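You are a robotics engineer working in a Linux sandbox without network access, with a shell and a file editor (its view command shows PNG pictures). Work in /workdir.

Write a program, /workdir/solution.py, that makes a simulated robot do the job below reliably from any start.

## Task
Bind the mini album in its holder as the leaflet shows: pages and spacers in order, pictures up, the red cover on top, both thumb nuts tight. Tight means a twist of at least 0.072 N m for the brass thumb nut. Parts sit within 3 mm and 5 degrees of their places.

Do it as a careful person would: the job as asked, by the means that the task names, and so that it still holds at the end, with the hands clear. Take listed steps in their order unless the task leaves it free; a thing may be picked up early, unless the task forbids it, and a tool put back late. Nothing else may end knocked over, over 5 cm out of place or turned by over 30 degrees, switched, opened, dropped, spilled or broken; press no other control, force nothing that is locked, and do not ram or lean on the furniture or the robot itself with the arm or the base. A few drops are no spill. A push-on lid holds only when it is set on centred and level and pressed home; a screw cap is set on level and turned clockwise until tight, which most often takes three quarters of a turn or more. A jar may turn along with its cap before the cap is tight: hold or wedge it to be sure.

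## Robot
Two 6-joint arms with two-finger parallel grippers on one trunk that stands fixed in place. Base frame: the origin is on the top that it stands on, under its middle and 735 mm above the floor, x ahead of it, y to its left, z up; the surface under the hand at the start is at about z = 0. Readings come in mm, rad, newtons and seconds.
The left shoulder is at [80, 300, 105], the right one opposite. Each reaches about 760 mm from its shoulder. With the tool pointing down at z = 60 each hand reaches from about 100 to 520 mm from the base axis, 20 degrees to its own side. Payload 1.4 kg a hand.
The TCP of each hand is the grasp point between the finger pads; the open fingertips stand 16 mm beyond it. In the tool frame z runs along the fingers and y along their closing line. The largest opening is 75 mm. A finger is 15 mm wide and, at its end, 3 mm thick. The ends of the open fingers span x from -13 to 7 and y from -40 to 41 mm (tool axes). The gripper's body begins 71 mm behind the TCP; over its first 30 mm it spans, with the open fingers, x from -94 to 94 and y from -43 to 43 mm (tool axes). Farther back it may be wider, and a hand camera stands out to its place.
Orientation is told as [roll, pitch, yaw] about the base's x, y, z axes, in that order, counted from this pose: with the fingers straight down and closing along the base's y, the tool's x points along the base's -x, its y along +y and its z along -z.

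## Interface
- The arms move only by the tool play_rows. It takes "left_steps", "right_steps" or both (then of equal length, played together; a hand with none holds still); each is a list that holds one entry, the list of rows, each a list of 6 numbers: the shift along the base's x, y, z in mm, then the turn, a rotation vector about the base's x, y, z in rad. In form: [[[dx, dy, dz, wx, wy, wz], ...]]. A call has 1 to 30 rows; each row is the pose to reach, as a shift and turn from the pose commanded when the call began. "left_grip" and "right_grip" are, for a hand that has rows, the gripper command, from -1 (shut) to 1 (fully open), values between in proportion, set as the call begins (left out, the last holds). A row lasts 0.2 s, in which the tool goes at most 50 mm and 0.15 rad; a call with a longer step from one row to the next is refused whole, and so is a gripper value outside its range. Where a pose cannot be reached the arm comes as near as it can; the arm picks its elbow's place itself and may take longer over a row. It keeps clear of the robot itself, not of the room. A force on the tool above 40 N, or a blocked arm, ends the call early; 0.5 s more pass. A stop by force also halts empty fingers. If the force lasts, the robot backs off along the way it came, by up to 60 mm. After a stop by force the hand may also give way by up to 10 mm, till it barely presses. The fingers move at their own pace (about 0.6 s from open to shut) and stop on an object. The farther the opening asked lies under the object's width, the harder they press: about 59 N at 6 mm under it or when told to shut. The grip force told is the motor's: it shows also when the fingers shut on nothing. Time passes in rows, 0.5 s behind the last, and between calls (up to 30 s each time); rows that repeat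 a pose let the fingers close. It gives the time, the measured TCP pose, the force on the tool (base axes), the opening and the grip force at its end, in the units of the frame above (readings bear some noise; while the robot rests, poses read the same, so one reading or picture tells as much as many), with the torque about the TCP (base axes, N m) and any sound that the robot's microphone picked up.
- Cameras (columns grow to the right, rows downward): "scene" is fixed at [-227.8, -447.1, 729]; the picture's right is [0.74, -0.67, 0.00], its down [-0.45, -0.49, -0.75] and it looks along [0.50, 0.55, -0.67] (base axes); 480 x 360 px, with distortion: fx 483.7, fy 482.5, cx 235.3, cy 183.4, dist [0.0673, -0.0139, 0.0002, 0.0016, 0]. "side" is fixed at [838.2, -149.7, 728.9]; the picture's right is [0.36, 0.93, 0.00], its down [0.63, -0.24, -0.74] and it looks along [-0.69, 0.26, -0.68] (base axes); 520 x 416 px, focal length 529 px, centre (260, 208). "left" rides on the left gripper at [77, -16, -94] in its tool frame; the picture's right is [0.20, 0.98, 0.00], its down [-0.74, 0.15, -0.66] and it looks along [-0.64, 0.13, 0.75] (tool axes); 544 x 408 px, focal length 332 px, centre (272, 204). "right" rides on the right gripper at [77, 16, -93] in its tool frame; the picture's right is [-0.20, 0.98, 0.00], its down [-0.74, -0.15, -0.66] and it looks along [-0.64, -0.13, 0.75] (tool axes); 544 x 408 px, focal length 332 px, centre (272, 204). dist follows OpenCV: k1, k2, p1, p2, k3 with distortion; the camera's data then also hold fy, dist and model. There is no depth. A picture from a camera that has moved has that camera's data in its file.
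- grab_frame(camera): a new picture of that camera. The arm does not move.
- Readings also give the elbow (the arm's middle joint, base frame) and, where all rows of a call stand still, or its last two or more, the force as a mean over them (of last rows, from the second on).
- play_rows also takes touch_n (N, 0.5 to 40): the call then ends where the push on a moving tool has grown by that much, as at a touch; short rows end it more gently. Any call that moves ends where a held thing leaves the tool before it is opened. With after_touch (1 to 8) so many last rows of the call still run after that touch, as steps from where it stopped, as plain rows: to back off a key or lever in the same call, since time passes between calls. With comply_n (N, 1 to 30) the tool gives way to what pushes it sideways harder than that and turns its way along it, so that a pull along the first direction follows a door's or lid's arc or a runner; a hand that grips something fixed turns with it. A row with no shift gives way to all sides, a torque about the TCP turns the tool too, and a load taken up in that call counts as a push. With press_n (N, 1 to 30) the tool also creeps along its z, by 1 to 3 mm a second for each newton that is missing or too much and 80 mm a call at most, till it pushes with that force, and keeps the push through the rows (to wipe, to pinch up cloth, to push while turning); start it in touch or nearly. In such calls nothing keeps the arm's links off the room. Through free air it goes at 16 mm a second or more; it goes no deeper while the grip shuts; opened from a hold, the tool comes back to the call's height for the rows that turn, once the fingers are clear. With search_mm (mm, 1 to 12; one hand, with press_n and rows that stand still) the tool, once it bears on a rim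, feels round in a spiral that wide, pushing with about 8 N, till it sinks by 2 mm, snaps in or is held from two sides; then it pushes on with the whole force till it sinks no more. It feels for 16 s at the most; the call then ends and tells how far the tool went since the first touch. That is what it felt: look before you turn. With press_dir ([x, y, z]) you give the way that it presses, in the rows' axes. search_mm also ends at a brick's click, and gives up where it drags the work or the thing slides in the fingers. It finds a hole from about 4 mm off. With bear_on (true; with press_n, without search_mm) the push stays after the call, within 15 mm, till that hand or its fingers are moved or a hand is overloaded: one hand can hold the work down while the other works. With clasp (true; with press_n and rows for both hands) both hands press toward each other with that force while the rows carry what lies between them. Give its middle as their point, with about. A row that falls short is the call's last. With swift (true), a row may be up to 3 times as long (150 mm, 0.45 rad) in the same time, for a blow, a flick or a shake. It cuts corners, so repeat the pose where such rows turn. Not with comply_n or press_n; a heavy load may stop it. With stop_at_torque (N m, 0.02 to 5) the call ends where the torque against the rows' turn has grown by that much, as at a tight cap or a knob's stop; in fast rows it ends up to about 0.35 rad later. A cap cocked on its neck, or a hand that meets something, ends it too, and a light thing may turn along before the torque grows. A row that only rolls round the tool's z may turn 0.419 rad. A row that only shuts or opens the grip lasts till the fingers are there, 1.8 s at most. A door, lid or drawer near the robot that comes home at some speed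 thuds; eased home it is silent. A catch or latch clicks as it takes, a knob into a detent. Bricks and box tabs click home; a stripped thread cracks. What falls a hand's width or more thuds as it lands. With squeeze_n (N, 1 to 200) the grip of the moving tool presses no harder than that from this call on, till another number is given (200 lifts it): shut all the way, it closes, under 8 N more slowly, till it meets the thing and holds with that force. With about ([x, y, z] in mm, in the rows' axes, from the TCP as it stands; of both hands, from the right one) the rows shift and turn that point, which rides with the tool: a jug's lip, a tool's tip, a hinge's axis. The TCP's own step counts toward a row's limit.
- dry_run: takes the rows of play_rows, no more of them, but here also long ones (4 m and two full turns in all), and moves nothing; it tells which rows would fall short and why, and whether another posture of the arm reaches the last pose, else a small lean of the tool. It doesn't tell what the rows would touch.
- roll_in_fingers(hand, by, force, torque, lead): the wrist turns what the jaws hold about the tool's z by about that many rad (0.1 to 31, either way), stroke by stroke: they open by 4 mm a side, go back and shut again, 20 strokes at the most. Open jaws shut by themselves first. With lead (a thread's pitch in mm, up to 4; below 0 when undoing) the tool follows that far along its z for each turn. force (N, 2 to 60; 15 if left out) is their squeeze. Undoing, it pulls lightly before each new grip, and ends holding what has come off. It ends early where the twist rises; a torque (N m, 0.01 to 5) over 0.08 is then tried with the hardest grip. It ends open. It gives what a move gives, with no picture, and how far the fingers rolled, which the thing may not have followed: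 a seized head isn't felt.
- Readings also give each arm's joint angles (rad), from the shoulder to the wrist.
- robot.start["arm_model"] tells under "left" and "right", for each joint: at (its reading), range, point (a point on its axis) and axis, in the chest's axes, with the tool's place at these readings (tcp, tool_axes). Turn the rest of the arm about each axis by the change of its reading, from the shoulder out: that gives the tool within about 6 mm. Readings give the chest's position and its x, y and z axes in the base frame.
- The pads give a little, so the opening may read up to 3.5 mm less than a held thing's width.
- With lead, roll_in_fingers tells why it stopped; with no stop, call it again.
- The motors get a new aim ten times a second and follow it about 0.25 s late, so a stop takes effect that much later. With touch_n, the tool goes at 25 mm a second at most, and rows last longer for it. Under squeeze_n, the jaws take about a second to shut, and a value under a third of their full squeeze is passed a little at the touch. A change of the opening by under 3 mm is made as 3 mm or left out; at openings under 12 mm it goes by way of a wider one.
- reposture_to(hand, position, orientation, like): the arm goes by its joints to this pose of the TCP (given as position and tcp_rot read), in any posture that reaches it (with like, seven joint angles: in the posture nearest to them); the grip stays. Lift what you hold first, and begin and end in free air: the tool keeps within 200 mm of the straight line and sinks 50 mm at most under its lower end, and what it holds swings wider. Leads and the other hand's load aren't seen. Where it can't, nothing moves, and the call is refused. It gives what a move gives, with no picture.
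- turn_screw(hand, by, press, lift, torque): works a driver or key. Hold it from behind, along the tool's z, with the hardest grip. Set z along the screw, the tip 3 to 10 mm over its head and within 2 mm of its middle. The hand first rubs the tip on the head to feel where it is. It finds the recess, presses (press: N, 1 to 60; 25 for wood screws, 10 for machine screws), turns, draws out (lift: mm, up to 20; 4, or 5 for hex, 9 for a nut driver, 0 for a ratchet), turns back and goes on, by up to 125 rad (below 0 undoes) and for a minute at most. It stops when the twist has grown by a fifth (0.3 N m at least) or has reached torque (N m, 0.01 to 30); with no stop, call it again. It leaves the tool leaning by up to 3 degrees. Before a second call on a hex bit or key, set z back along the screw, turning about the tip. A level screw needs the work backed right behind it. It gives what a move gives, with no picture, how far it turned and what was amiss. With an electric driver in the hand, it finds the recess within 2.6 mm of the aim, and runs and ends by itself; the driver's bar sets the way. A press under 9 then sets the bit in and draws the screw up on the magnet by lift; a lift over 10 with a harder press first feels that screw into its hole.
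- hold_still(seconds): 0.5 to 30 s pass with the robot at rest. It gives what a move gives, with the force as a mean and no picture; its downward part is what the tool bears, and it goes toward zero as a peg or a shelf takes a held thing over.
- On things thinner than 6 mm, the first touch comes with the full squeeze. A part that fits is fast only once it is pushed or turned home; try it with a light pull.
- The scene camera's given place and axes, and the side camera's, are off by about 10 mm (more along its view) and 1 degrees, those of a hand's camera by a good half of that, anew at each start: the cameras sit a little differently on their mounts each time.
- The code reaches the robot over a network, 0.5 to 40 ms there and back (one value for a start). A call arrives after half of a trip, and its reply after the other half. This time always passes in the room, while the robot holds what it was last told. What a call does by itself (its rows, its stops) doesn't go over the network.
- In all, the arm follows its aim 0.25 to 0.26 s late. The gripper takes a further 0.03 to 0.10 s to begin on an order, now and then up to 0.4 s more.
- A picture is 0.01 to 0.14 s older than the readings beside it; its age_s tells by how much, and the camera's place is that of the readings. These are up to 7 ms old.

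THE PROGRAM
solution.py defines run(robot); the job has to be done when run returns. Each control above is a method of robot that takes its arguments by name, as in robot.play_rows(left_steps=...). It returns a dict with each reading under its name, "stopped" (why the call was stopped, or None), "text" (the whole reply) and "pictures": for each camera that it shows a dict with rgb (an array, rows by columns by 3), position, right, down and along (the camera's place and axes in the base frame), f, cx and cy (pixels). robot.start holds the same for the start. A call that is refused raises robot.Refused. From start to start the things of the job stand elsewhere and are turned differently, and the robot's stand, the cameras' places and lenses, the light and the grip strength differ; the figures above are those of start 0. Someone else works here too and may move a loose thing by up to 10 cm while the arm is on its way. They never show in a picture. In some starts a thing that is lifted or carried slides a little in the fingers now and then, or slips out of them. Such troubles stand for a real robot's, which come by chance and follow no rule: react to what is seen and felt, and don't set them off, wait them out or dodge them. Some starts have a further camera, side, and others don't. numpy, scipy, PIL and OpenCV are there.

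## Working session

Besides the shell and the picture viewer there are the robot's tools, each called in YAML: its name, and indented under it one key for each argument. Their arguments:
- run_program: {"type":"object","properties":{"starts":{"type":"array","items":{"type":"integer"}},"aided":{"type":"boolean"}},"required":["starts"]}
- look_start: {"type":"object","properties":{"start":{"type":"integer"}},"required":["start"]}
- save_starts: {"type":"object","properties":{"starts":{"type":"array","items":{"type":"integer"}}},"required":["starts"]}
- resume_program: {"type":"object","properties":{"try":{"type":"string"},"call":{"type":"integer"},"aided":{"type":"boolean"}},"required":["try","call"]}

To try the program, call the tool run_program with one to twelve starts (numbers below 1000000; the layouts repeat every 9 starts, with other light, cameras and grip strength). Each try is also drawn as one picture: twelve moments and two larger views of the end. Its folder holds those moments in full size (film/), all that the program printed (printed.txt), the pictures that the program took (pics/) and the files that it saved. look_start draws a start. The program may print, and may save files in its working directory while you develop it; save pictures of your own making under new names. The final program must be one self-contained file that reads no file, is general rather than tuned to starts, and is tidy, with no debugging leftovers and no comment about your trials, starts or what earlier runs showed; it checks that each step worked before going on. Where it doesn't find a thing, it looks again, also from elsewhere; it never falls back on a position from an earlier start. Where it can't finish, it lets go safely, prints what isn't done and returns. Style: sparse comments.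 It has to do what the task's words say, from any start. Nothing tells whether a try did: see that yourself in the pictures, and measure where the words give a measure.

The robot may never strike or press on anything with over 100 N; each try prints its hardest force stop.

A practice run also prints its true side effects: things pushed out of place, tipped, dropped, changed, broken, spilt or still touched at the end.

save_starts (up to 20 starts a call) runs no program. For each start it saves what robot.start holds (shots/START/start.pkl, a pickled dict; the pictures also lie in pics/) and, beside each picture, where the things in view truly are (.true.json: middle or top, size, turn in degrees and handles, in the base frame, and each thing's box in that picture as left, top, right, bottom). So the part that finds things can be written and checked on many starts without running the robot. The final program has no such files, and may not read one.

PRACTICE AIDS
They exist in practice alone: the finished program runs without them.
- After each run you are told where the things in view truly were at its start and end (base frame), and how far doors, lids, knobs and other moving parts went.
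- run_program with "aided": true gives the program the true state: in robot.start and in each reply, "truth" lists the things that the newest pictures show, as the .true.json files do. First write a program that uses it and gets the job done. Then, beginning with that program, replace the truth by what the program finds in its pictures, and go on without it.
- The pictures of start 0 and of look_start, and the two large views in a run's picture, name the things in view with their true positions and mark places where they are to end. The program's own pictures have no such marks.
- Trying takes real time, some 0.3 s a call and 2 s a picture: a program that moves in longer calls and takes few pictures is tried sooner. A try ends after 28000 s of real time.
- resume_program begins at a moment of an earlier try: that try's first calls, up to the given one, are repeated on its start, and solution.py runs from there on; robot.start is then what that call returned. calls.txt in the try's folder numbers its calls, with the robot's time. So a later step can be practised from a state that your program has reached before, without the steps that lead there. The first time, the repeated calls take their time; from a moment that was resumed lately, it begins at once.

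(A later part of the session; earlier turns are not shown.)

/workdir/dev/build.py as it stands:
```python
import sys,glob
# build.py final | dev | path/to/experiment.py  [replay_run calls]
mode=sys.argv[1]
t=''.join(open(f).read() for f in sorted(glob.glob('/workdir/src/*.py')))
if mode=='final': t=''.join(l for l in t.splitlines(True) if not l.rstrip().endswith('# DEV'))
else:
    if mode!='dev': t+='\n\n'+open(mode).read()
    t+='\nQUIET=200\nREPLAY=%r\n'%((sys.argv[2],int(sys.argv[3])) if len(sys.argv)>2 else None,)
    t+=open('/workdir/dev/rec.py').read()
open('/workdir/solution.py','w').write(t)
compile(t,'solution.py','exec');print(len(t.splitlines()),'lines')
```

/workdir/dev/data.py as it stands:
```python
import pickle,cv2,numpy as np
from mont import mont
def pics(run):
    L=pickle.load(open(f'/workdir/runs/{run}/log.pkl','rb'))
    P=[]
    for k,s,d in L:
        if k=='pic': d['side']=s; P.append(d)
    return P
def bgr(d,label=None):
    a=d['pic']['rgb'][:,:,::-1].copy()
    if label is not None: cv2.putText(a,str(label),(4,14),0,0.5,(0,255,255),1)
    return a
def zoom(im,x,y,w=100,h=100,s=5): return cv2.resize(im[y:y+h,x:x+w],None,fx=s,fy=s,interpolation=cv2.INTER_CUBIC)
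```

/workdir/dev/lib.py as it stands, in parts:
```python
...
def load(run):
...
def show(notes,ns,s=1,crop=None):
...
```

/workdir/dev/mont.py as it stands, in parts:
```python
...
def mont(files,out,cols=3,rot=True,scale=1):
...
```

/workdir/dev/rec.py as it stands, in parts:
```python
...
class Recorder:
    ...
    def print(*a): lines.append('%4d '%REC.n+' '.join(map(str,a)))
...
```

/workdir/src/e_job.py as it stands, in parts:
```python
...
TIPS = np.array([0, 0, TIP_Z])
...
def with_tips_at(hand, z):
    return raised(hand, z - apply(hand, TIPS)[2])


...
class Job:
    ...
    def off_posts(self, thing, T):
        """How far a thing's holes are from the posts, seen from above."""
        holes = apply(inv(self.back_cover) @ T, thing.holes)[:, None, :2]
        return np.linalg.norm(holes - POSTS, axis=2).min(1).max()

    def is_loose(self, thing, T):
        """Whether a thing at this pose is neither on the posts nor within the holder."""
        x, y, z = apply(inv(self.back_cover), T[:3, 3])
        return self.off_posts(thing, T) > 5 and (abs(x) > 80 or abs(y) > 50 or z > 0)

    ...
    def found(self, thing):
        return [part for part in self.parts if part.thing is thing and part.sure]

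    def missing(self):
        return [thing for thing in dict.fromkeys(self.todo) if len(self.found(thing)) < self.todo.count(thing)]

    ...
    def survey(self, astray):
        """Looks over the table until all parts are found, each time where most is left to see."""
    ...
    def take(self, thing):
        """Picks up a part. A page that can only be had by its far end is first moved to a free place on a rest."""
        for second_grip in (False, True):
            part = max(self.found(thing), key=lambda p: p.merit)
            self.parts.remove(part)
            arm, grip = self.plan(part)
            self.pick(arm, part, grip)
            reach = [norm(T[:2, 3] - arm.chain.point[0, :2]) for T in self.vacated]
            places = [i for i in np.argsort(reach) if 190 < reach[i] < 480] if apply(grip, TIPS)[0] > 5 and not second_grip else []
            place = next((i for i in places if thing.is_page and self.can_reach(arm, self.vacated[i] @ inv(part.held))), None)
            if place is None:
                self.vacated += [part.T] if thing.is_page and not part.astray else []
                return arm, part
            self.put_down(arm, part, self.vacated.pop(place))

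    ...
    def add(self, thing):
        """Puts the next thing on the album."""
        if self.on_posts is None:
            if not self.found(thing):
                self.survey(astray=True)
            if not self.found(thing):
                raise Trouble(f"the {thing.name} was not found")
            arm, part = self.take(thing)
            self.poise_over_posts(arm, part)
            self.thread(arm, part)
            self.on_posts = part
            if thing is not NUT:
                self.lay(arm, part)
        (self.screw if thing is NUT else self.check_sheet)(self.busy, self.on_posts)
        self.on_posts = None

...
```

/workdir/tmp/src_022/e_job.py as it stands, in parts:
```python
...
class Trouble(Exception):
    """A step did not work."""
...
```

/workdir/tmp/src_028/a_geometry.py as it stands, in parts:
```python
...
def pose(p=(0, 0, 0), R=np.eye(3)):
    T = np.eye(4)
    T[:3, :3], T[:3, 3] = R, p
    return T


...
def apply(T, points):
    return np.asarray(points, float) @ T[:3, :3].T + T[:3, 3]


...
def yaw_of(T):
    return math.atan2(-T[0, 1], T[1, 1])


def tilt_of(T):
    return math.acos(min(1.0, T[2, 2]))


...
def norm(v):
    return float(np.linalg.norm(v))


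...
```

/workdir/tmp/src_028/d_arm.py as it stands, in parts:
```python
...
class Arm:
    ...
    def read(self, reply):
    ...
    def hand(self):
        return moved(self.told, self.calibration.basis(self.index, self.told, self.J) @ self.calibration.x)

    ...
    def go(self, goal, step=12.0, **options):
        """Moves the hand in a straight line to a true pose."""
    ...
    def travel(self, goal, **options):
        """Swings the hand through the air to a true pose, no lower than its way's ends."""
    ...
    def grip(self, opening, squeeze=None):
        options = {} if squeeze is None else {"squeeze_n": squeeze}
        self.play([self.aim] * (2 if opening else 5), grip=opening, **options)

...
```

View /workdir/tmp/a.png

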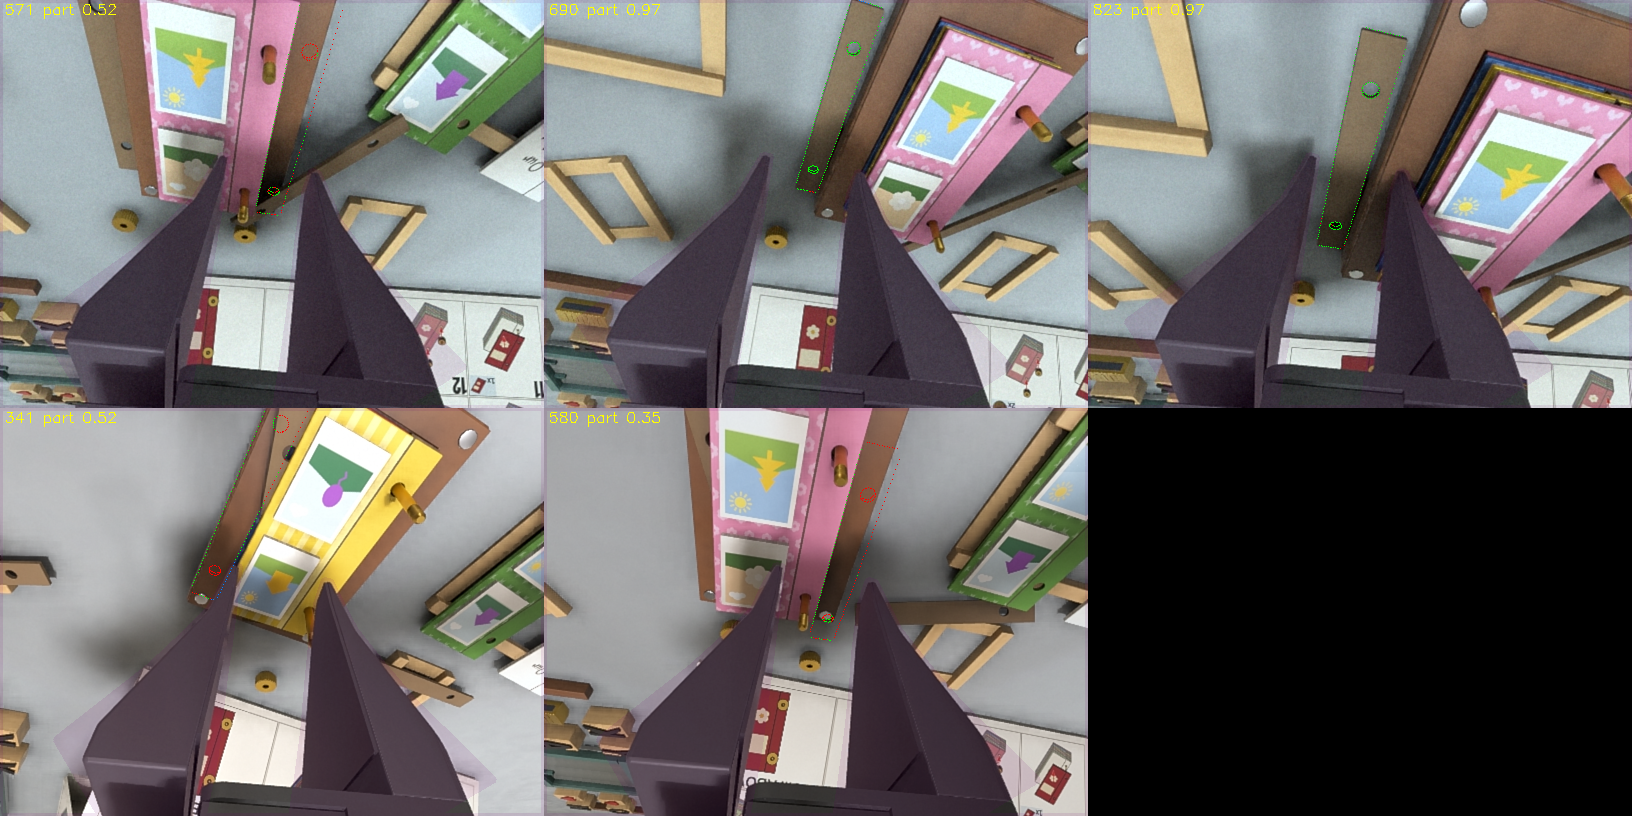

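```bash
cd /workdir/dev; sed -n '/^ 580 /,/^ 693 /p' ../runs/029_start113/out.txt | cut -c1-190 | head -40; python3 - <<'E'
from lib import *
L,N=load('029_start113')
for d in N:
    if d['tag']=='spot' and 580<d['n']<693 and norm(d['T'][:2,3]-(297,195))<35: print(d['n'],d['arm'],round(d['merit'],2),round(d['support'],2),round(d['visible'],2),d['T'][:3,3],round(math.degrees(yaw_of(d['T']))),round(tilt_of(d['T']),2))
for d in N:
    if d['tag']=='spot' and 580<d['n']<693 and d['truth']:
        for t in d['truth']:
            if 'chipboard' in t['name'] and abs(t['centre'][0]-300)<5: last=t
print(last)
E
```

```text
 580 Trouble: the spacer is not where it was
 580    checkpoint
 586    view left [171.8 159.2] -0.0 142 [] ['spa']
 590    view left [270.4 156.2] 0.3 96 [('spa', 11, 0.64)] ['spa']
 594    view left [171.8 159.2] -0.9 55 [('spa', 6, 0.64)] ['spa']
 598    view left [314.9 300.2] 0.0 48 [('spa', 6, 0.64)] ['spa']
 602    view left [208.5 401.8] 1.5 37 [('spa', 6, 0.64)] ['spa']
 606    view left [239.9 300.2] 0.9 31 [('spa', 6, 0.64)] ['spa']
 610    view left [332.3 113.9] -1.5 31 [('spa', 6, 0.64)] ['spa']
 614    view left [208.5 198.6] -1.5 23 [('spa', 3, 0.64)] ['spa']
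 618    view left [303.5 375.6] -1.5 17 [('spa', 3, 0.64)] ['spa']
 622    view left [314.9 300.2] -1.8 12 [('spa', 3, 0.64), ('spa', 16, 0.7)] ['spa']
 626    view left [208.5 198.6] -2.4 25 [('spa', 3, 0.64), ('spa', 8, 0.7)] ['spa']
 630    view left [332.3 113.9] -2.4 15 [('spa', 3, 0.64), ('spa', 4, 0.7)] ['spa']
 635    view left [303.5 224.8] -2.1 10 [('spa', 1, 0.64), ('spa', 4, 0.7)] ['spa']
 639    view left [303.5 375.6] -0.6 9 [('spa', 1, 0.64), ('spa', 4, 0.7)] ['spa']
 643    view left [231.9 353.4] -1.5 8 [('spa', 4, 0.7), ('spa', 1, 0.64)] ['spa']
 648    view right [ 218.4 -100.1] 1.8 66 [('spa', 4, 0.7), ('spa', 1, 0.64)] ['spa']
 652    view right [ 208.5 -198.2] 1.5 45 [('spa', 4, 0.7), ('spa', 1, 0.64)] ['spa']
 656    view right [ 239.9 -299.8] 1.8 43 [('spa', 4, 0.7), ('spa', 1, 0.64)] ['spa']
 660    view right [ 332.3 -113.5] 1.5 28 [('spa', 4, 0.7), ('spa', 1, 0.64), ('spa', 12, 0.65)] ['spa']
 664    view right [265.  -41.3] 2.7 24 [('spa', 4, 0.7), ('spa', 1, 0.64), ('spa', 6, 0.65)] ['spa']
 670    view right [ 314.9 -299.8] 1.8 19 [('spa', 4, 0.7), ('spa', 1, 0.64), ('spa', 6, 0.65), ('spa', 13, 0.67)] ['spa']
 674    view right [ 231.9 -246.6] 2.1 24 [('spa', 4, 0.7), ('spa', 1, 0.64), ('spa', 6, 0.65), ('spa', 7, 0.67)] ['spa']
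 678    view right [ 332.3 -113.5] 0.6 13 [('spa', 4, 0.7), ('spa', 1, 0.64), ('spa', 6, 0.65), ('spa', 7, 0.67)] ['spa']
 682    view right [179.5   7.8] -0.6 12 [('spa', 4, 0.7), ('spa', 1, 0.64), ('spa', 3, 0.65), ('spa', 7, 0.67), ('spa', 8, 0.6)] ['spa']
 687    view right [179.5   7.8] 2.1 13 [('spa', 4, 0.7), ('spa', 1, 0.64), ('spa', 3, 0.65), ('spa', 7, 0.67), ('spa', 4, 0.6)] ['spa']
 693    view right [ 171.8 -158.8] 0.0 9 [('spa', 4, 0.7), ('spa', 1, 0.64), ('spa', 3, 0.65), ('spa', 3, 0.67), ('spa', 4, 0.6)] ['spa']
590 left 0.64 0.58 1.0 [295.32 194.53   8.69] 104 0.04
590 left 0.62 0.56 1.0 [293.97 194.23  10.89] 103 0.05
590 left 0.42 0.46 1.0 [282.55 180.79  33.79] 104 0.05
590 left 0.42 0.49 1.0 [278.21 192.75  35.9 ] 104 0.04
590 left 0.41 0.44 1.0 [279.59 183.92  37.25] 104 0.02
590 left 0.41 0.5 1.0 [329.72 197.17   1.45] 177 0.01
590 left 0.31 0.34 1.0 [298.23 189.98   5.48] 104 0.02
590 left 0.3 0.35 1.0 [289.77 199.62  15.64] 104 0.03
590 left 0.29 0.38 1.0 [276.62 198.12  36.22] 104 0.03
590 left 0.29 0.39 1.0 [283.13 171.27  36.73] 104 0.03
590 left 0.28 0.31 1.0 [295.47 201.24   5.02] 103 0.02
590 left 0.27 0.34 1.0 [294.49 187.35  12.89] 103 0.05
598 left 0.23 0.26 0.62 [319.58 208.55  35.91] 177 0.01
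598 left 0.18 0.26 0.65 [326.99 208.27  36.3 ] 177 0.01
598 left 0.14 0.2 0.69 [327.51 209.71  36.24] 1 0.01
614 left 0.59 0.6 0.95 [294.   197.7   14.32] 105 0.07
614 left 0.54 0.54 0.99 [298.76 194.51   7.38] 103 0.05
614 left 0.43 0.49 0.87 [277.69 215.21  35.45] 103 0.03
618 left 0.57 0.62 1.0 [298.48 204.8   11.47] 104 0.03
618 left 0.56 0.6 1.0 [298.27 207.25  13.55] 104 0.02
618 left 0.54 0.62 1.0 [298.61 198.99   4.7 ] 104 0.02
618 left 0.54 0.59 1.0 [299.81 198.77  10.46] 104 0.02
618 left 0.51 0.54 1.0 [294.88 217.97  10.09] 104 0.02
618 left 0.48 0.53 1.0 [294.49 220.7   11.7 ] 104 0.0
618 left 0.48 0.54 1.0 [295.35 210.56   2.59] 104 0.03
618 left 0.47 0.53 1.0 [294.84 213.83   4.41] 104 0.0
618 left 0.43 0.49 0.96 [292.94 221.77   5.22] 105 0.03
618 left 0.42 0.46 1.0 [296.88 229.74  35.1 ] 104 0.02
618 left 0.38 0.43 1.0 [299.4  222.75  35.02] 89 0.01
622 left 0.58 0.62 1.0 [299.3  195.67   4.4 ] 104 0.03
622 left 0.52 0.55 1.0 [300.39 198.5   11.16] 104 0.02
622 left 0.52 0.56 1.0 [299.68 201.84  11.54] 104 0.01
639 left 0.44 0.45 0.74 [291.39 215.66   1.47] 103 0.01
639 left 0.43 0.38 0.67 [288.28 222.72  11.19] 103 0.01
639 left 0.29 0.35 0.81 [289.74 222.53   2.72] 103 0.01
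639 left 0.26 0.29 0.77 [287.53 227.92  12.61] 104 0.0
643 left 0.63 0.69 1.0 [299.98 188.63   0.78] 103 0.02
643 left 0.55 0.64 1.0 [295.9  196.85   9.34] 103 0.02
643 left 0.54 0.58 1.0 [293.97 202.48  11.88] 104 0.01
643 left 0.53 0.63 1.0 [298.05 190.82   6.37] 104 0.01
643 left 0.51 0.62 1.0 [298.43 193.97   1.78] 104 0.01
643 left 0.49 0.59 1.0 [301.76 181.92   0.13] 104 0.0
643 left 0.45 0.51 1.0 [298.69 181.23  12.63] 102 0.02
643 left 0.43 0.51 1.0 [292.67 206.54  12.45] 105 0.02
643 left 0.41 0.56 1.0 [297.39 198.66   1.31] 104 0.05
643 left 0.41 0.41 1.0 [283.99 221.57  36.52] 106 0.04
643 left 0.4 0.39 1.0 [285.11 215.48  35.5 ] 100 0.03
643 left 0.4 0.52 1.0 [303.74 172.3    1.68] 104 0.01
643 left 0.38 0.39 1.0 [283.26 226.83  34.32] 101 0.06
{'name': 'chipboard spacer', 'centre': [300.0, 203.0, 7.0], 'size': [16.0, 120.0, 3.0], 'yaw': 16.0, 'tilt': 43, 'foot_top_z': [0.0, 13.0]}
```

```bash
cd /workdir; python3 - <<'E'
p='src/e_job.py';t=open(p).read()
t=t.replace("return self.off_posts(thing, T) > 5 and","return self.off_posts(thing, T) > 12 and")
t=t.replace("part = max(self.found(thing), key=lambda p: p.merit)","part = max(self.found(thing), key=lambda p: (p.astray, p.merit))")
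t=t.replace('''            if not self.found(thing):
                self.survey(astray=True)
''','''            if thing in self.missing():
                self.survey(astray=True)
''')
open(p,'w').write(t)
E
cat > dev/exp_drop.py <<'E'
# practice only: lets go of some parts once, to exercise the recovery
_pick=Job.pick; DONE=set()
def _pick2(self,arm,part,grip):
    _pick(self,arm,part,grip)
    k=12-len(self.todo)
    if k in DONE or k not in (0,1,10,11): return
    DONE.add(k); hand=arm.hand.copy()
    if k<2:
        hand[:2,3]+=np.array((340,400) if arm.sign>0 else (350,-265))-(hand@part.held)[:2,3]
        arm.travel(hand); arm.go(with_tips_at(hand,35))
    if k==11: arm.go(with_tips_at(pose((0,50*np.sign(hand[1,3]-85)*-1,0))@hand,40))
    print('DROP',part.thing.name,apply(arm.hand,TIPS))
    arm.grip(min(75,arm.gap+6)); arm.grip(0)
    arm.aim,arm.aim_known=arm.told,False
    raise Trouble('dropped')
Job.pick=_pick2
E
python3 dev/build.py dev/exp_drop.py
```

```text
1472 lines
```

run_program:
  starts: [115,122]
  aided: true

```text
start 115: the program ran to its end; ended at 585 s after 504 calls; force stops 0; side effects: none; picture: runs/030_start115/film.png
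truly, at the start (base frame, mm): blue album page middle [181.0, -117.0, 12.0], turned -80.0 degrees; chipboard spacer middle [377.0, 278.0, 11.0], turned 17.0 degrees; yellow album page middle [269.0, 387.0, 12.0], turned -91.0 degrees; chipboard spacer middle [415.0, -65.0, 11.0], turned 2.0 degrees; pink album page middle [165.0, -31.0, 12.0], turned -80.0 degrees; chipboard spacer middle [421.0, 291.0, 11.0], turned 17.0 degrees; green album page middle [267.0, 211.0, 12.0], turned -91.0 degrees; chipboard spacer middle [461.0, -64.0, 11.0], turned 2.0 degrees; white title page middle [268.0, 299.0, 11.0], turned -91.0 degrees; album front cover middle [197.0, -204.0, 11.0], turned -80.0 degrees; brass thumb nut middle [410.0, 105.0, 6.0], turned -75.0 degrees; brass thumb nut middle [321.0, -7.0, 6.0], turned -122.0 degrees; spacer rest middle [399.0, 284.0, 5.0], turned 17.0 degrees; album leaflet middle [568.0, 317.0, 133.0], turned -91.0 degrees; page rest middle [268.0, 299.0, 5.0], turned -91.0 degrees; wood furniture strip middle [542.0, -155.0, 6.0], turned 90.0 degrees
truly, at the end (base frame, mm): blue album page middle [292.0, 85.0, 20.0], turned -90.0 degrees; chipboard spacer middle [377.0, 278.0, 11.0], turned 17.0 degrees; yellow album page middle [274.0, 383.0, 12.0], turned -89.0 degrees; chipboard spacer middle [415.0, -65.0, 11.0], turned 2.0 degrees; pink album page middle [165.0, -31.0, 12.0], turned -80.0 degrees; chipboard spacer middle [350.0, 400.0, 2.0], turned 18.0 degrees; green album page middle [266.0, 209.0, 12.0], turned -90.0 degrees; chipboard spacer middle [461.0, -64.0, 11.0], turned 2.0 degrees; white title page middle [266.0, 297.0, 11.0], turned -90.0 degrees; album front cover middle [197.0, -204.0, 11.0], turned -80.0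 degrees; brass thumb nut middle [410.0, 105.0, 6.0], turned -75.0 degrees; brass thumb nut middle [321.0, -7.0, 6.0], turned -122.0 degrees; page rest middle [266.0, 297.0, 5.0], turned -90.0 degrees; spacer rest middle [399.0, 284.0, 5.0], turned 17.0 degrees; album leaflet middle [568.0, 317.0, 133.0], turned -91.0 degrees; album back cover middle [292.0, 85.0, 36.0], turned -90.0 degrees
round the spacer
 501 Stopped because the fingers do not get round the spacer. Not done: spacer, yellow page, spacer, pink page, spacer, green page, spacer, title page, red cover, thumb nut, thumb nut 
cpu 79

start 122: the program ran to its end; ended at 1705 s after 1306 calls; force stops 0; side effects: none; picture: runs/030_start122/film.png
truly, at the start (base frame, mm): blue album page middle [170.0, -140.0, 12.0], turned -83.0 degrees; chipboard spacer middle [324.0, 231.0, 11.0], turned -1.0 degrees; yellow album page middle [235.0, 403.0, 12.0], turned -95.0 degrees; chipboard spacer middle [322.0, -117.0, 11.0], turned 25.0 degrees; pink album page middle [159.0, -53.0, 12.0], turned -83.0 degrees; chipboard spacer middle [370.0, 230.0, 11.0], turned -1.0 degrees; green album page middle [219.0, 228.0, 12.0], turned -95.0 degrees; chipboard spacer middle [364.0, -97.0, 11.0], turned 25.0 degrees; white title page middle [227.0, 315.0, 11.0], turned -95.0 degrees; album front cover middle [181.0, -228.0, 11.0], turned -83.0 degrees; brass thumb nut middle [382.0, 125.0, 6.0], turned -65.0 degrees; brass thumb nut middle [358.0, 60.0, 6.0], turned -64.0 degrees; spacer rest middle [347.0, 231.0, 5.0], turned -1.0 degrees; album leaflet middle [524.0, 231.0, 133.0], turned -95.0 degrees; letter t type block middle [549.0, -223.0, 12.0], turned 3.0 degrees; page rest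 middle [227.0, 315.0, 5.0], turned -95.0 degrees
truly, at the end (base frame, mm): blue album page middle [242.0, 85.0, 20.0], turned -91.0 degrees; chipboard spacer middle [241.0, 107.0, 39.0], turned 89.0 degrees; yellow album page middle [242.0, 85.0, 26.0], turned -91.0 degrees; chipboard spacer middle [241.0, 106.0, 33.0], turned -91.0 degrees; pink album page middle [241.0, 85.0, 32.0], turned -91.0 degrees; chipboard spacer middle [242.0, 106.0, 21.0], turned -91.0 degrees; green album page middle [242.0, 85.0, 38.0], turned -91.0 degrees; chipboard spacer middle [242.0, 106.0, 27.0], turned -91.0 degrees; white title page middle [241.0, 86.0, 42.0], turned -91.0 degrees; album front cover middle [241.0, 86.0, 45.0], turned -91.0 degrees; brass thumb nut middle [282.0, 106.0, 52.0], turned -126.0 degrees; brass thumb nut middle [202.0, 106.0, 52.0], turned -105.0 degrees; page rest middle [227.0, 315.0, 5.0], turned -95.0 degrees; spacer rest middle [347.0, 231.0, 5.0], turned -1.0 degrees; album leaflet middle [527.0, 231.0, 133.0], turned -94.0 degrees; spacer rest middle [343.0, -107.0, 5.0], turned 25.0 degrees
  71.8  38.9]
1178 Trouble: dropped
1191 thumb nut left [376.   61.5  11.1] [ 0.   0.  -7.5] pitch -0.0 cost 2.28 crowding 0.0
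1219   through 0 0
1306 The album is bound and both thumb nuts are tight. 
cpu 114
```

```bash
cd /workdir; grep -v '^.... \{4\}' runs/030_start122/out.txt | cut -c1-150; echo; sed -n '/DROP spacer/,$p' runs/030_start115/out.txt | grep -v 'view\|checkpoint' | cut -c1-170;  grep -A8 'DROP' runs/030_start122/out.txt | grep 'grasp'; grep 'grasp error' runs/030_start1*/out.txt | cut -c6-100
```

```text
 106 blue page right [ 161.5 -142.7   12. ] [-24.   0.  -6.] pitch -0.0 cost 2.95 crowding 0.0
 121 DROP blue page [ 323.6 -266.5   33. ]
 123 Trouble: dropped
 136 blue page right [ 348.3 -266.4    7. ] [-24.    0.   -2.8] pitch -0.1 cost 2.83 crowding 0.0
 161 Trouble: the fingers do not get round the blue page
 173 blue page right [ 348.  -266.7    7.1] [-24.    0.   -2.8] pitch -0.1 cost 2.83 crowding 0.0
 198 Trouble: the fingers do not get round the blue page
 210 blue page right [ 348.5 -266.4    6.6] [-24.    0.   -2.8] pitch -0.1 cost 2.83 crowding 0.0
 261   through 0 0
 268 spacer left [365.6 220.6  13.8] [ 8. -0. -6.] pitch -0.0 cost 2.02 crowding 0.0
 282 DROP spacer [339.3 408.3  35.1]
 284 Trouble: dropped
 297 spacer left [340.3 399.5   3.7] [-8.   0.  -3.4] pitch -0.0 cost 2.0 crowding 0.0
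 323   through 0 0
 329 yellow page left [237.3 396.6  12. ] [-24.   0.  -6.] pitch -0.0 cost 1.95 crowding 0.0
 361   through 0 0
 368 spacer right [ 352.2 -108.9    9.5] [-8.   0.  -5.4] pitch -0.1 cost 3.19 crowding 0.0
 629 Trouble: the spacer does not go onto the posts
 637 spacer right [ 355.5 -101.1   12.1] [-8.   0.  -5.4] pitch -0.1 cost 3.19 crowding 0.0
 675   through 0 0
 682 pink page left [153.7 -55.6  12. ] [-24.   0.  -6.] pitch -0.0 cost 2.07 crowding 0.0
 710   through 0 0
 717 spacer right [ 316.3 -122.8   12.6] [-8.   0.  -5.4] pitch -0.1 cost 3.19 crowding 0.0
 810   through 0 4
 817 green page left [214.7 222.8  12. ] [-24.    0.   -5.4] pitch -0.1 cost 1.92 crowding 0.0
 854   through 0 0
 860 spacer left [319.4 223.6  13.5] [ 8. -0. -5.] pitch -0.0 cost 2.01 crowding 0.0
 900   through 0 0
 910 title page left [227.3 310.   12. ] [-24.    0.   -3.3] pitch 0.3 cost 2.5 crowding 0.0
 941   through 0 0
 947 red cover right [ 165.9 -230.6   11.9] [-24.    0.   -3.4] pitch -0.0 cost 2.91 crowding 0.0
 993   through 0 0
 999 thumb nut left [356.9  56.2  11.4] [ 0.   0.  -7.5] pitch -0.0 cost 1.65 crowding 0.0
1026 DROP thumb nut [349.4  59.5  69. ]
1028 Trouble: dropped
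1041 thumb nut left [349.   55.3  10.5] [ 0.   0.  -7.5] pitch -0.0 cost 1.59 crowding 0.0
1079   through 0 0
1165 thumb nut left [376.9 115.5  12.3] [ 0.   0.  -7.5] pitch -0.0 cost 2.07 crowding 0.0
1176 DROP thumb nut [377.4  71.8  38.9]
1178 Trouble: dropped
1191 thumb nut left [376.   61.5  11.1] [ 0.   0.  -7.5] pitch -0.0 cost 2.28 crowding 0.0
1219   through 0 0
1306 The album is bound and both thumb nuts are tight.

 314 DROP spacer [336.4 406.9  34.3]
 316 Trouble: dropped
 337 spacer left [337.5 399.8   4.8] [-8.   0.  -3.4] pitch -0.0 cost 2.24 crowding 0.0
 360    grasp error [-0.2  0.7 -4.8 15.  -4.9  5.2]
 360 Trouble: the fingers do not get round the spacer
 372 spacer left [340.8 398.1   3.2] [-8.   0.  -3.4] pitch -0.0 cost 2.23 crowding 0.0
 395    grasp error [-1.3  0.2 -4.4 18.8  7.7  1. ]
 395 Trouble: the fingers do not get round the spacer
 407 spacer left [340.5 399.9   3.4] [-8.   0.  -3.4] pitch -0.0 cost 2.24 crowding 0.0
 431    grasp error [-0.1  0.6 -4.2 16.  -8.   1.3]
 431 Trouble: the fingers do not get round the spacer
 443 spacer left [340.4 399.8   3.4] [-8.   0.  -3.4] pitch -0.0 cost 2.24 crowding 0.0
 466    grasp error [ 2.   2.1 -4.9 16.2 -4.8  2.2]
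 466 Trouble: the fingers do not get round the spacer
 478 spacer left [340.9 399.7   3.3] [-8.   0.  -3.4] pitch -0.0 cost 2.24 crowding 0.0
 501    grasp error [ 0.2  2.3 -4.   9.5 -0.9  1.8]
 501 Trouble: the fingers do not get round the spacer
 501 Stopped because the fingers do not get round the spacer. Not done: spacer, yellow page, spacer, pink page, spacer, green page, spacer, title page, red cover, thumb n
 161    grasp error [  5.8  -0.6  -9.8  -7.  -17.6   2.3]
 303    grasp error [-0.6  0.8 -1.   3.7 -3.2 -0.4]
1055    grasp error [ 0.3 -0.3 -0.8  7.4  4.9  0.3]
1203    grasp error [ 0.   0.3 -0.1 11.4 -8.2 -0.1]
030_start115/out.txt: 118    grasp error [-0.2  0.   0.8  2.  -5.   2.8]
030_start115/out.txt: 150    grasp error [-0.3  0.7  0.9 25.5 10.   4.5]
030_start115/out.txt: 185    grasp error [-1.3 -0.3 -0.9 15.8  6.2 -6.5]
030_start115/out.txt: 246    grasp error [  3.7  -0.5  -3.6 -13.4  -0.2  13.8]
030_start115/out.txt: 273    grasp error [ 0.4 -0.5  1.  -2.8  0.6  0.9]
030_start115/out.txt: 308    grasp error [-1.2  0.1 -0.3 -2.1  3.2  0.9]
030_start115/out.txt: 360    grasp error [-0.2  0.7 -4.8 15.  -4.9  5.2]
030_start115/out.txt: 395    grasp error [-1.3  0.2 -4.4 18.8  7.7  1. ]
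030_start115/out.txt: 431    grasp error [-0.1  0.6 -4.2 16.  -8.   1.3]
030_start115/out.txt: 466    grasp error [ 2.   2.1 -4.9 16.2 -4.8  2.2]
030_start115/out.txt: 501    grasp error [ 0.2  2.3 -4.   9.5 -0.9  1.8]
030_start122/out.txt: 115    grasp error [ 0.1 -0.5 -0.1  0.5 -1.4 -0.9]
030_start122/out.txt: 161    grasp error [  5.8  -0.6  -9.8  -7.  -17.6   2.3]
030_start122/out.txt: 198    grasp error [  3.6  -0.8 -10.2 -10.2 -12.4   1.4]
030_start122/out.txt: 233    grasp error [ 1.8  0.6 -1.7  0.4 -9.4 -2.8]
030_start122/out.txt: 276    grasp error [ -0.5  -0.7   0.1 -10.1   5.7   0.7]
030_start122/out.txt: 303    grasp error [-0.6  0.8 -1.   3.7 -3.2 -0.4]
030_start122/out.txt: 335    grasp error [-0.1  0.2  0.2 -1.  -4.9 -4.5]
030_start122/out.txt: 376    grasp error [ 1.1  0.4  0.4 -3.3  1.4  2. ]
030_start122/out.txt: 644    grasp error [-0.3 -0.6  0.7 -3.8  6.8  5. ]
030_start122/out.txt: 690    grasp error [ 0.3 -0.1  0.7 -1.8 -3.5 -1. ]
030_start122/out.txt: 724    grasp error [0.1 0.2 0.5 2.9 2.2 2.2]
030_start122/out.txt: 825    grasp error [ 1.  -0.2  0.7 -4.6 -2.1 -6.9]
030_start122/out.txt: 866    grasp error [ 0.3  0.   0.5  1.  -0.4 -1.9]
030_start122/out.txt: 916    grasp error [ 1.1  0.2  0.3  2.  -8.2 -5.2]
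030_start122/out.txt: 954    grasp error [ 0.1  0.9  0.7  9.  -7.8 -6.2]
030_start122/out.txt:1022    grasp error [ 0.1  0.3 -0.9 -6.7 12.5  2.7]
030_start122/out.txt:1055    grasp error [ 0.3 -0.3 -0.8  7.4  4.9  0.3]
030_start122/out.txt:1171    grasp error [-0.2 -1.3  1.  -3.3  0.8 -4. ]
030_start122/out.txt:1203    grasp error [ 0.   0.3 -0.1 11.4 -8.2 -0.1]
```

```bash
cd /workdir/dev; python3 - <<'E'
from lib import *
L,N=load('030_start115')
ns=[d['n'] for d in N if d['tag']=='part']
for d in N:
    if d['tag']=='part' and d['n']>200: print(d['n'],round(d['merit'],2),d['fit'].T[:3,3],round(tilt_of(d['fit'].T),3))
ns=[n for n in ns if n>200]
mont(show(N,ns[3:12],1),'/workdir/tmp/a.png',3,False)
E
```

```text
224 0.76 [344.47 406.5    1.85] 0.19
226 0.78 [346.34 407.53   2.24] 0.177
234 0.6 [348.02 406.88   5.07] 0.174
240 0.79 [349.71 407.18   4.84] 0.185
246 0.79 [349.92 407.     4.9 ] 0.181
268 0.89 [346.1  402.29  13.85] 0.183
270 0.94 [345.26 403.84  14.03] 0.182
273 0.98 [345.32 403.39  14.96] 0.181
303 0.95 [412.28 292.61  12.48] 0.004
305 0.92 [412.3  293.8   11.96] 0.002
308 0.94 [411.98 293.47  11.92] 0.003
339 0.98 [341.96 396.14   5.28] 0.03
341 0.96 [341.15 395.1    4.06] 0.028
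348 0.92 [341.16 394.87   3.52] 0.025
354 0.97 [341.4  394.23   3.7 ] 0.024
360 0.98 [341.47 394.7    3.61] 0.028
374 0.97 [341.44 395.1    5.76] 0.044
376 0.96 [341.25 394.95   4.34] 0.036
383 0.94 [341.25 394.     3.43] 0.029
389 0.95 [341.57 393.62   3.49] 0.027
395 0.95 [341.3  394.17   3.56] 0.023
409 0.98 [341.2  394.55   5.63] 0.043
411 0.94 [341.21 395.07   4.48] 0.035
419 0.92 [341.32 394.5    3.42] 0.027
425 0.93 [341.06 394.69   3.35] 0.025
431 0.96 [341.02 394.52   3.19] 0.024
445 0.98 [340.93 394.89   5.75] 0.04
447 0.98 [341.02 394.96   4.67] 0.04
454 0.95 [341.2  394.91   3.4 ] 0.026
460 0.96 [341.35 394.18   3.77] 0.024
466 0.96 [341.01 394.69   3.42] 0.021
480 0.98 [341.26 394.96   5.8 ] 0.04
482 0.99 [340.99 395.     4.51] 0.035
489 0.94 [341.24 394.86   3.48] 0.021
495 0.94 [341.02 395.03   3.31] 0.018
501 0.93 [341.01 395.27   3.38] 0.019
```

View /workdir/tmp/a.png

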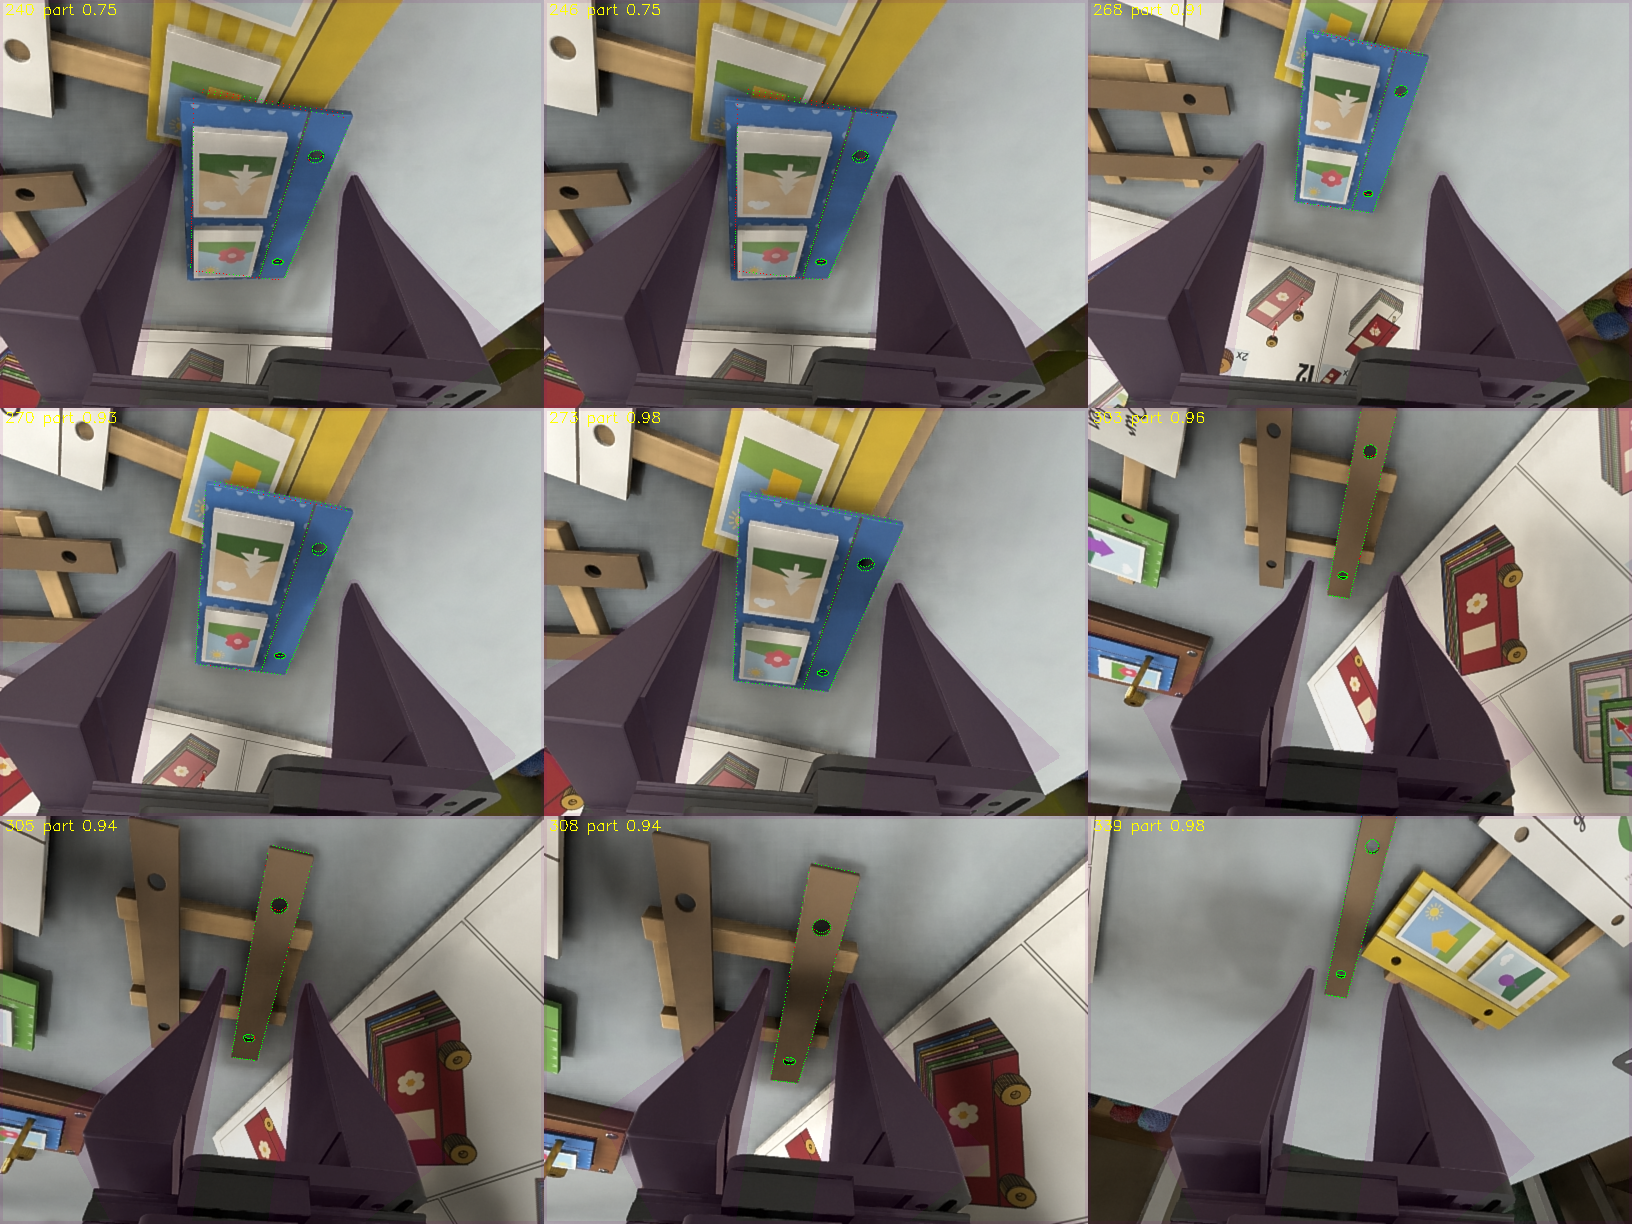

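```bash
cd /workdir; sed -n '/^ 368 /,/^ 637 /p' runs/030_start122/out.txt | grep -v 'excess\|posts' | cut -c1-130 | head -75; echo; sed -n '/^ 637 /,/^ 682 /p' runs/030_start122/out.txt | cut -c1-130
```

```text
 368 spacer right [ 352.2 -108.9    9.5] [-8.   0.  -5.4] pitch -0.1 cost 3.19 crowding 0.0
 376    grasp error [ 1.1  0.4  0.4 -3.3  1.4  2. ]
 386    at [ 0.3 -0.9 45.1  0.3 -1.2 46.6] [-1.6 -4.6 -1. ] 
 389    at [-0.1  0.2 45.5 -0.1 -0.1 47.1] [0.1 0.  0.1] 
 393    at [-0.7 -1.5 38.7 -0.7 -1.6 39.6] [ 0.7 -0.2  2.2] 40.0
 400    at [ 0.1 -0.3 40.8  0.1 -0.5 41.7] [-0.5 -1.3 -2.3] 
 406    at [ 1.   0.7 42.5  0.9  0.6 44.2] [0.1 1.1 0.5] 
 411    at [-0.3  0.3 43.  -0.3  0.3 43.9] [ 0.5  1.1 -1. ] 
 415    at [-0.3  0.4 37.5 -0.3  0.5 38.3] [-0.8 -2.2  1.9] 40.0
 417    at [-0.6  0.  33.9 -0.6  0.  34.2] [-0.9 -3.1 -0.2] 
 421    slid? 0.77 0.83 [ -0.1  -0.4  -0.2  -2.1 -11.7   4.9]
 421    at [-0.1 -0.3 30.4 -0.1 -0.3 30.4] [-1.7 -5.1  0.6] 30.8
 427    slid? 0.79 0.85 [-0.7 -0.4 -0.1 -1.1  7.3  1.3]
 427    at [-0.   0.6 32.4 -0.   0.9 32.5] [ 0.4 -0.1 -1. ] 
 433    at [ 0.1 -0.9 30.7  0.1 -1.  31.4] [ 0.7  0.  -1.2] 
 437    slid? 0.73 0.89 [  0.9  -0.4  -0.2  -1.4 -16.    6.7]
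 437    at [ 0.9  0.1 32.8  0.9  0.4 35. ] [ 1.3  2.  -0.3] 
 441    at [ 0.4 -0.9 29.1  0.4 -0.5 30.9] [-1.6 -2.1  1.3] 30.8
 448    at [ 0.8  0.3 31.9  0.8  0.3 33.9] [ 1.8  2.8 -0.3] 
 452    at [ 0.2  0.4 32.1  0.1  0.2 34.1] [ 0.   0.6 -1.5] 
 456    at [ 0.5 -0.1 29.3  0.4 -0.3 30.7] [-1.1 -3.3  0.3] 30.8
 462    at [ 0.6 -0.5 31.7  0.6 -0.3 33.4] [1.3 5.  1.1] 
 465    at [ 0.5 -0.5 29.2  0.5 -0.6 30.6] [-2.3 -5.3  0.2] 30.8
 469    slid? 0.78 0.75 [  0.3   0.1   0.4  -0.7 -14.6   4.8]
 469    at [ 0.1 -0.5 32.5  0.  -0.3 34.6] [ 3.5  5.5 -0.1] 
 474    at [ 1.   0.4 34.5  1.   0.6 34.8] [ 2.   3.1 -0.5] 
 478    at [ 0.1  0.4 30.2  0.1  0.3 30.3] [-3.  -5.9  0.3] 30.8
 481    at [-0.4  0.1 33.  -0.4  0.3 33.2] [2.  3.6 0. ] 
 485    at [-0.3  0.1 32.  -0.3  0.2 32.3] [0.1 0.1 1.4] 30.8
 492    at [-0.1  0.7 31.6 -0.1  0.8 32.3] [ 2.   4.5 -0.1] 
 494    at [ 0.   0.8 33.   0.   0.7 33.9] [2.8 5.2 0.5] 
 498    at [ 0.7  0.5 31.5  0.7  0.6 32. ] [-0.2 -0.1  1.4] 30.8
 505    at [-0.3 -0.1 31.1 -0.3 -0.4 31.5] [2.1 4.1 1.3] 
 511    at [-0.4 -0.5 33.  -0.4 -0.4 33.5] [1.5 2.7 0.7] 
 517    at [-1.  -0.5 30.8 -1.  -0.7 31.2] [ 0.6  1.4 -1.1] 
 521    at [ 0.8 -0.4 30.   0.8 -0.6 30.2] [-2.5 -5.3  0.1] 30.8
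 528    at [ 0.3  0.4 31.4  0.3  0.5 31.8] [ 1.7  2.1 -0.4] 
 534    at [-0.5  0.6 31.7 -0.5  0.7 32.2] [ 1.5  2.1 -0.1] 
 538    at [ 0.3  0.5 30.2  0.3  0.7 30.5] [-1.3 -2.3  1.4] 30.8
 543    at [ 0.5 -1.1 31.7  0.5 -1.1 33.1] [1.6 3.7 0.6] 
 548    at [ 1.4 -0.5 31.9  1.4 -0.7 33.9] [ 0.1  1.  -1.3] 
 552    at [ 1.  -1.  30.7  1.  -1.  32.1] [-0.5  1.   1.7] 30.8
 559    at [ 0.4  0.4 32.3  0.4  0.7 33.3] [4.5 6.4 0.7] 
 565    at [ 0.2  0.6 32.5  0.2  0.7 33.1] [3.7 4.9 0.8] 
 571    slid? 0.72 0.88 [-0.6  0.1  1.2 -1.8  3.1  3.8]
 571    at [-0.3  0.6 33.  -0.3  0.7 33.7] [2.5 5.2 0.8] 
 575    slid? 0.71 0.74 [ -2.   -0.   -0.    0.1  43.3 -10.4]
 575    at [-0.4  0.3 31.  -0.4  0.6 31.5] [-1.1 -2.5  1.8] 30.8
 582    slid? 0.79 0.78 [ 0.4 -0.1 -1.1  1.   0.9 -5.9]
 582    at [-0.5 -0.5 30.7 -0.6 -1.1 32. ] [ 0.5  0.9 -0.3] 
 588    at [-0.6 -1.1 33.2 -0.6 -1.1 34.7] [ 0.5  2.7 -0.1] 
 592    slid? 0.79 0.81 [ -1.7   0.1  -0.7  -0.2  42.8 -18.8]
 592    at [-1.  -1.1 30.2 -1.  -1.  31.4] [ 0.1 -2.3  2.4] 30.8
 599    at [ 0.4  0.3 31.6  0.4  0.5 32.3] [2.1 4.3 1. ] 
 602    at [ 1.1  0.1 31.3  1.   0.1 32.6] [1.6 5.7 1. ] 
 606    at [ 0.9  0.4 30.3  0.9  0.5 31.3] [-1.7 -2.8  1.6] 30.8
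 613    at [-0.9 -0.4 31.1 -0.9 -0.5 31.7] [ 0.3 -0.3 -2.2] 
 619    slid? 0.76 0.82 [  0.8   0.   -0.8  -1.1 -25.3   1.5]
 619    at [-0.7 -0.2 32.9 -0.7  0.1 33.1] [ 0.9  0.9 -0.7] 
 625    slid? 0.79 0.82 [-1.1  0.1 -0.4  0.7 11.5 -9.4]
 625    at [-0.4  0.2 32.9 -0.4 -0.1 33.2] [2.4 3.6 0.7] 
 629    at [-1.4  0.3 30.9 -1.4  0.1 31.1] [-0.1  0.4  3.6] 30.8
 629    checkpoint
 637 spacer right [ 355.5 -101.1   12.1] [-8.   0.  -5.4] pitch -0.1 cost 3.19 crowding 0.0

 637 spacer right [ 355.5 -101.1   12.1] [-8.   0.  -5.4] pitch -0.1 cost 3.19 crowding 0.0
 644    grasp error [-0.3 -0.6  0.7 -3.8  6.8  5. ]
 651    posts 0.92 1.0 [-0.4  0.3  0.8]
 656    at [ 0.5 -0.4 43.7  0.5 -0.6 44.8] [1.4 4.5 0.4] 
 656      excess [2.3 0.  0.1 0.6] [0 0]
 662    at [-0.6 -0.1 42.4 -0.6  0.2 43.3] [ 0.1 -0.8 -1.4] 
 662      excess [1.7 0.2 0.2 0.6] [0 0]
 665    at [ 0.2  0.3 41.8  0.2 -0.1 43. ] [-0.1 -0.3 -0.4] 
 665      excess [0.4 0.8 0.2 1. ] [0 0]
 668    at [-0.1  0.1 35.1 -0.1 -0.5 35.8] [-0.5 -2.4  0.9] 40.0
 668      excess [1.8 0.1 0.4 1.3] [-0.4  0.1]
 672    at [-0.1  0.6 34.3 -0.1  0.6 34.9] [0.  1.5 0.1] 
 672      excess [0.7 0.  0.5 0.2] [-0.4  0.1]
 675    at [-0.6 -0.6 27.8 -0.6 -0.4 27.7] [0.5 0.4 1.1] 30.8
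 675   through 0 0
 679    posts 0.77 1.0 [ 0.  -0.2 -0.2]
 679    seated 0.75 0.98 [-0.1  0.5 -0.1  1.3  9.5 -4.9]
 679    checkpoint
 682 pink page left [153.7 -55.6  12. ] [-24.   0.  -6.] pitch -0.0 cost 2.07 crowding 0.0
```

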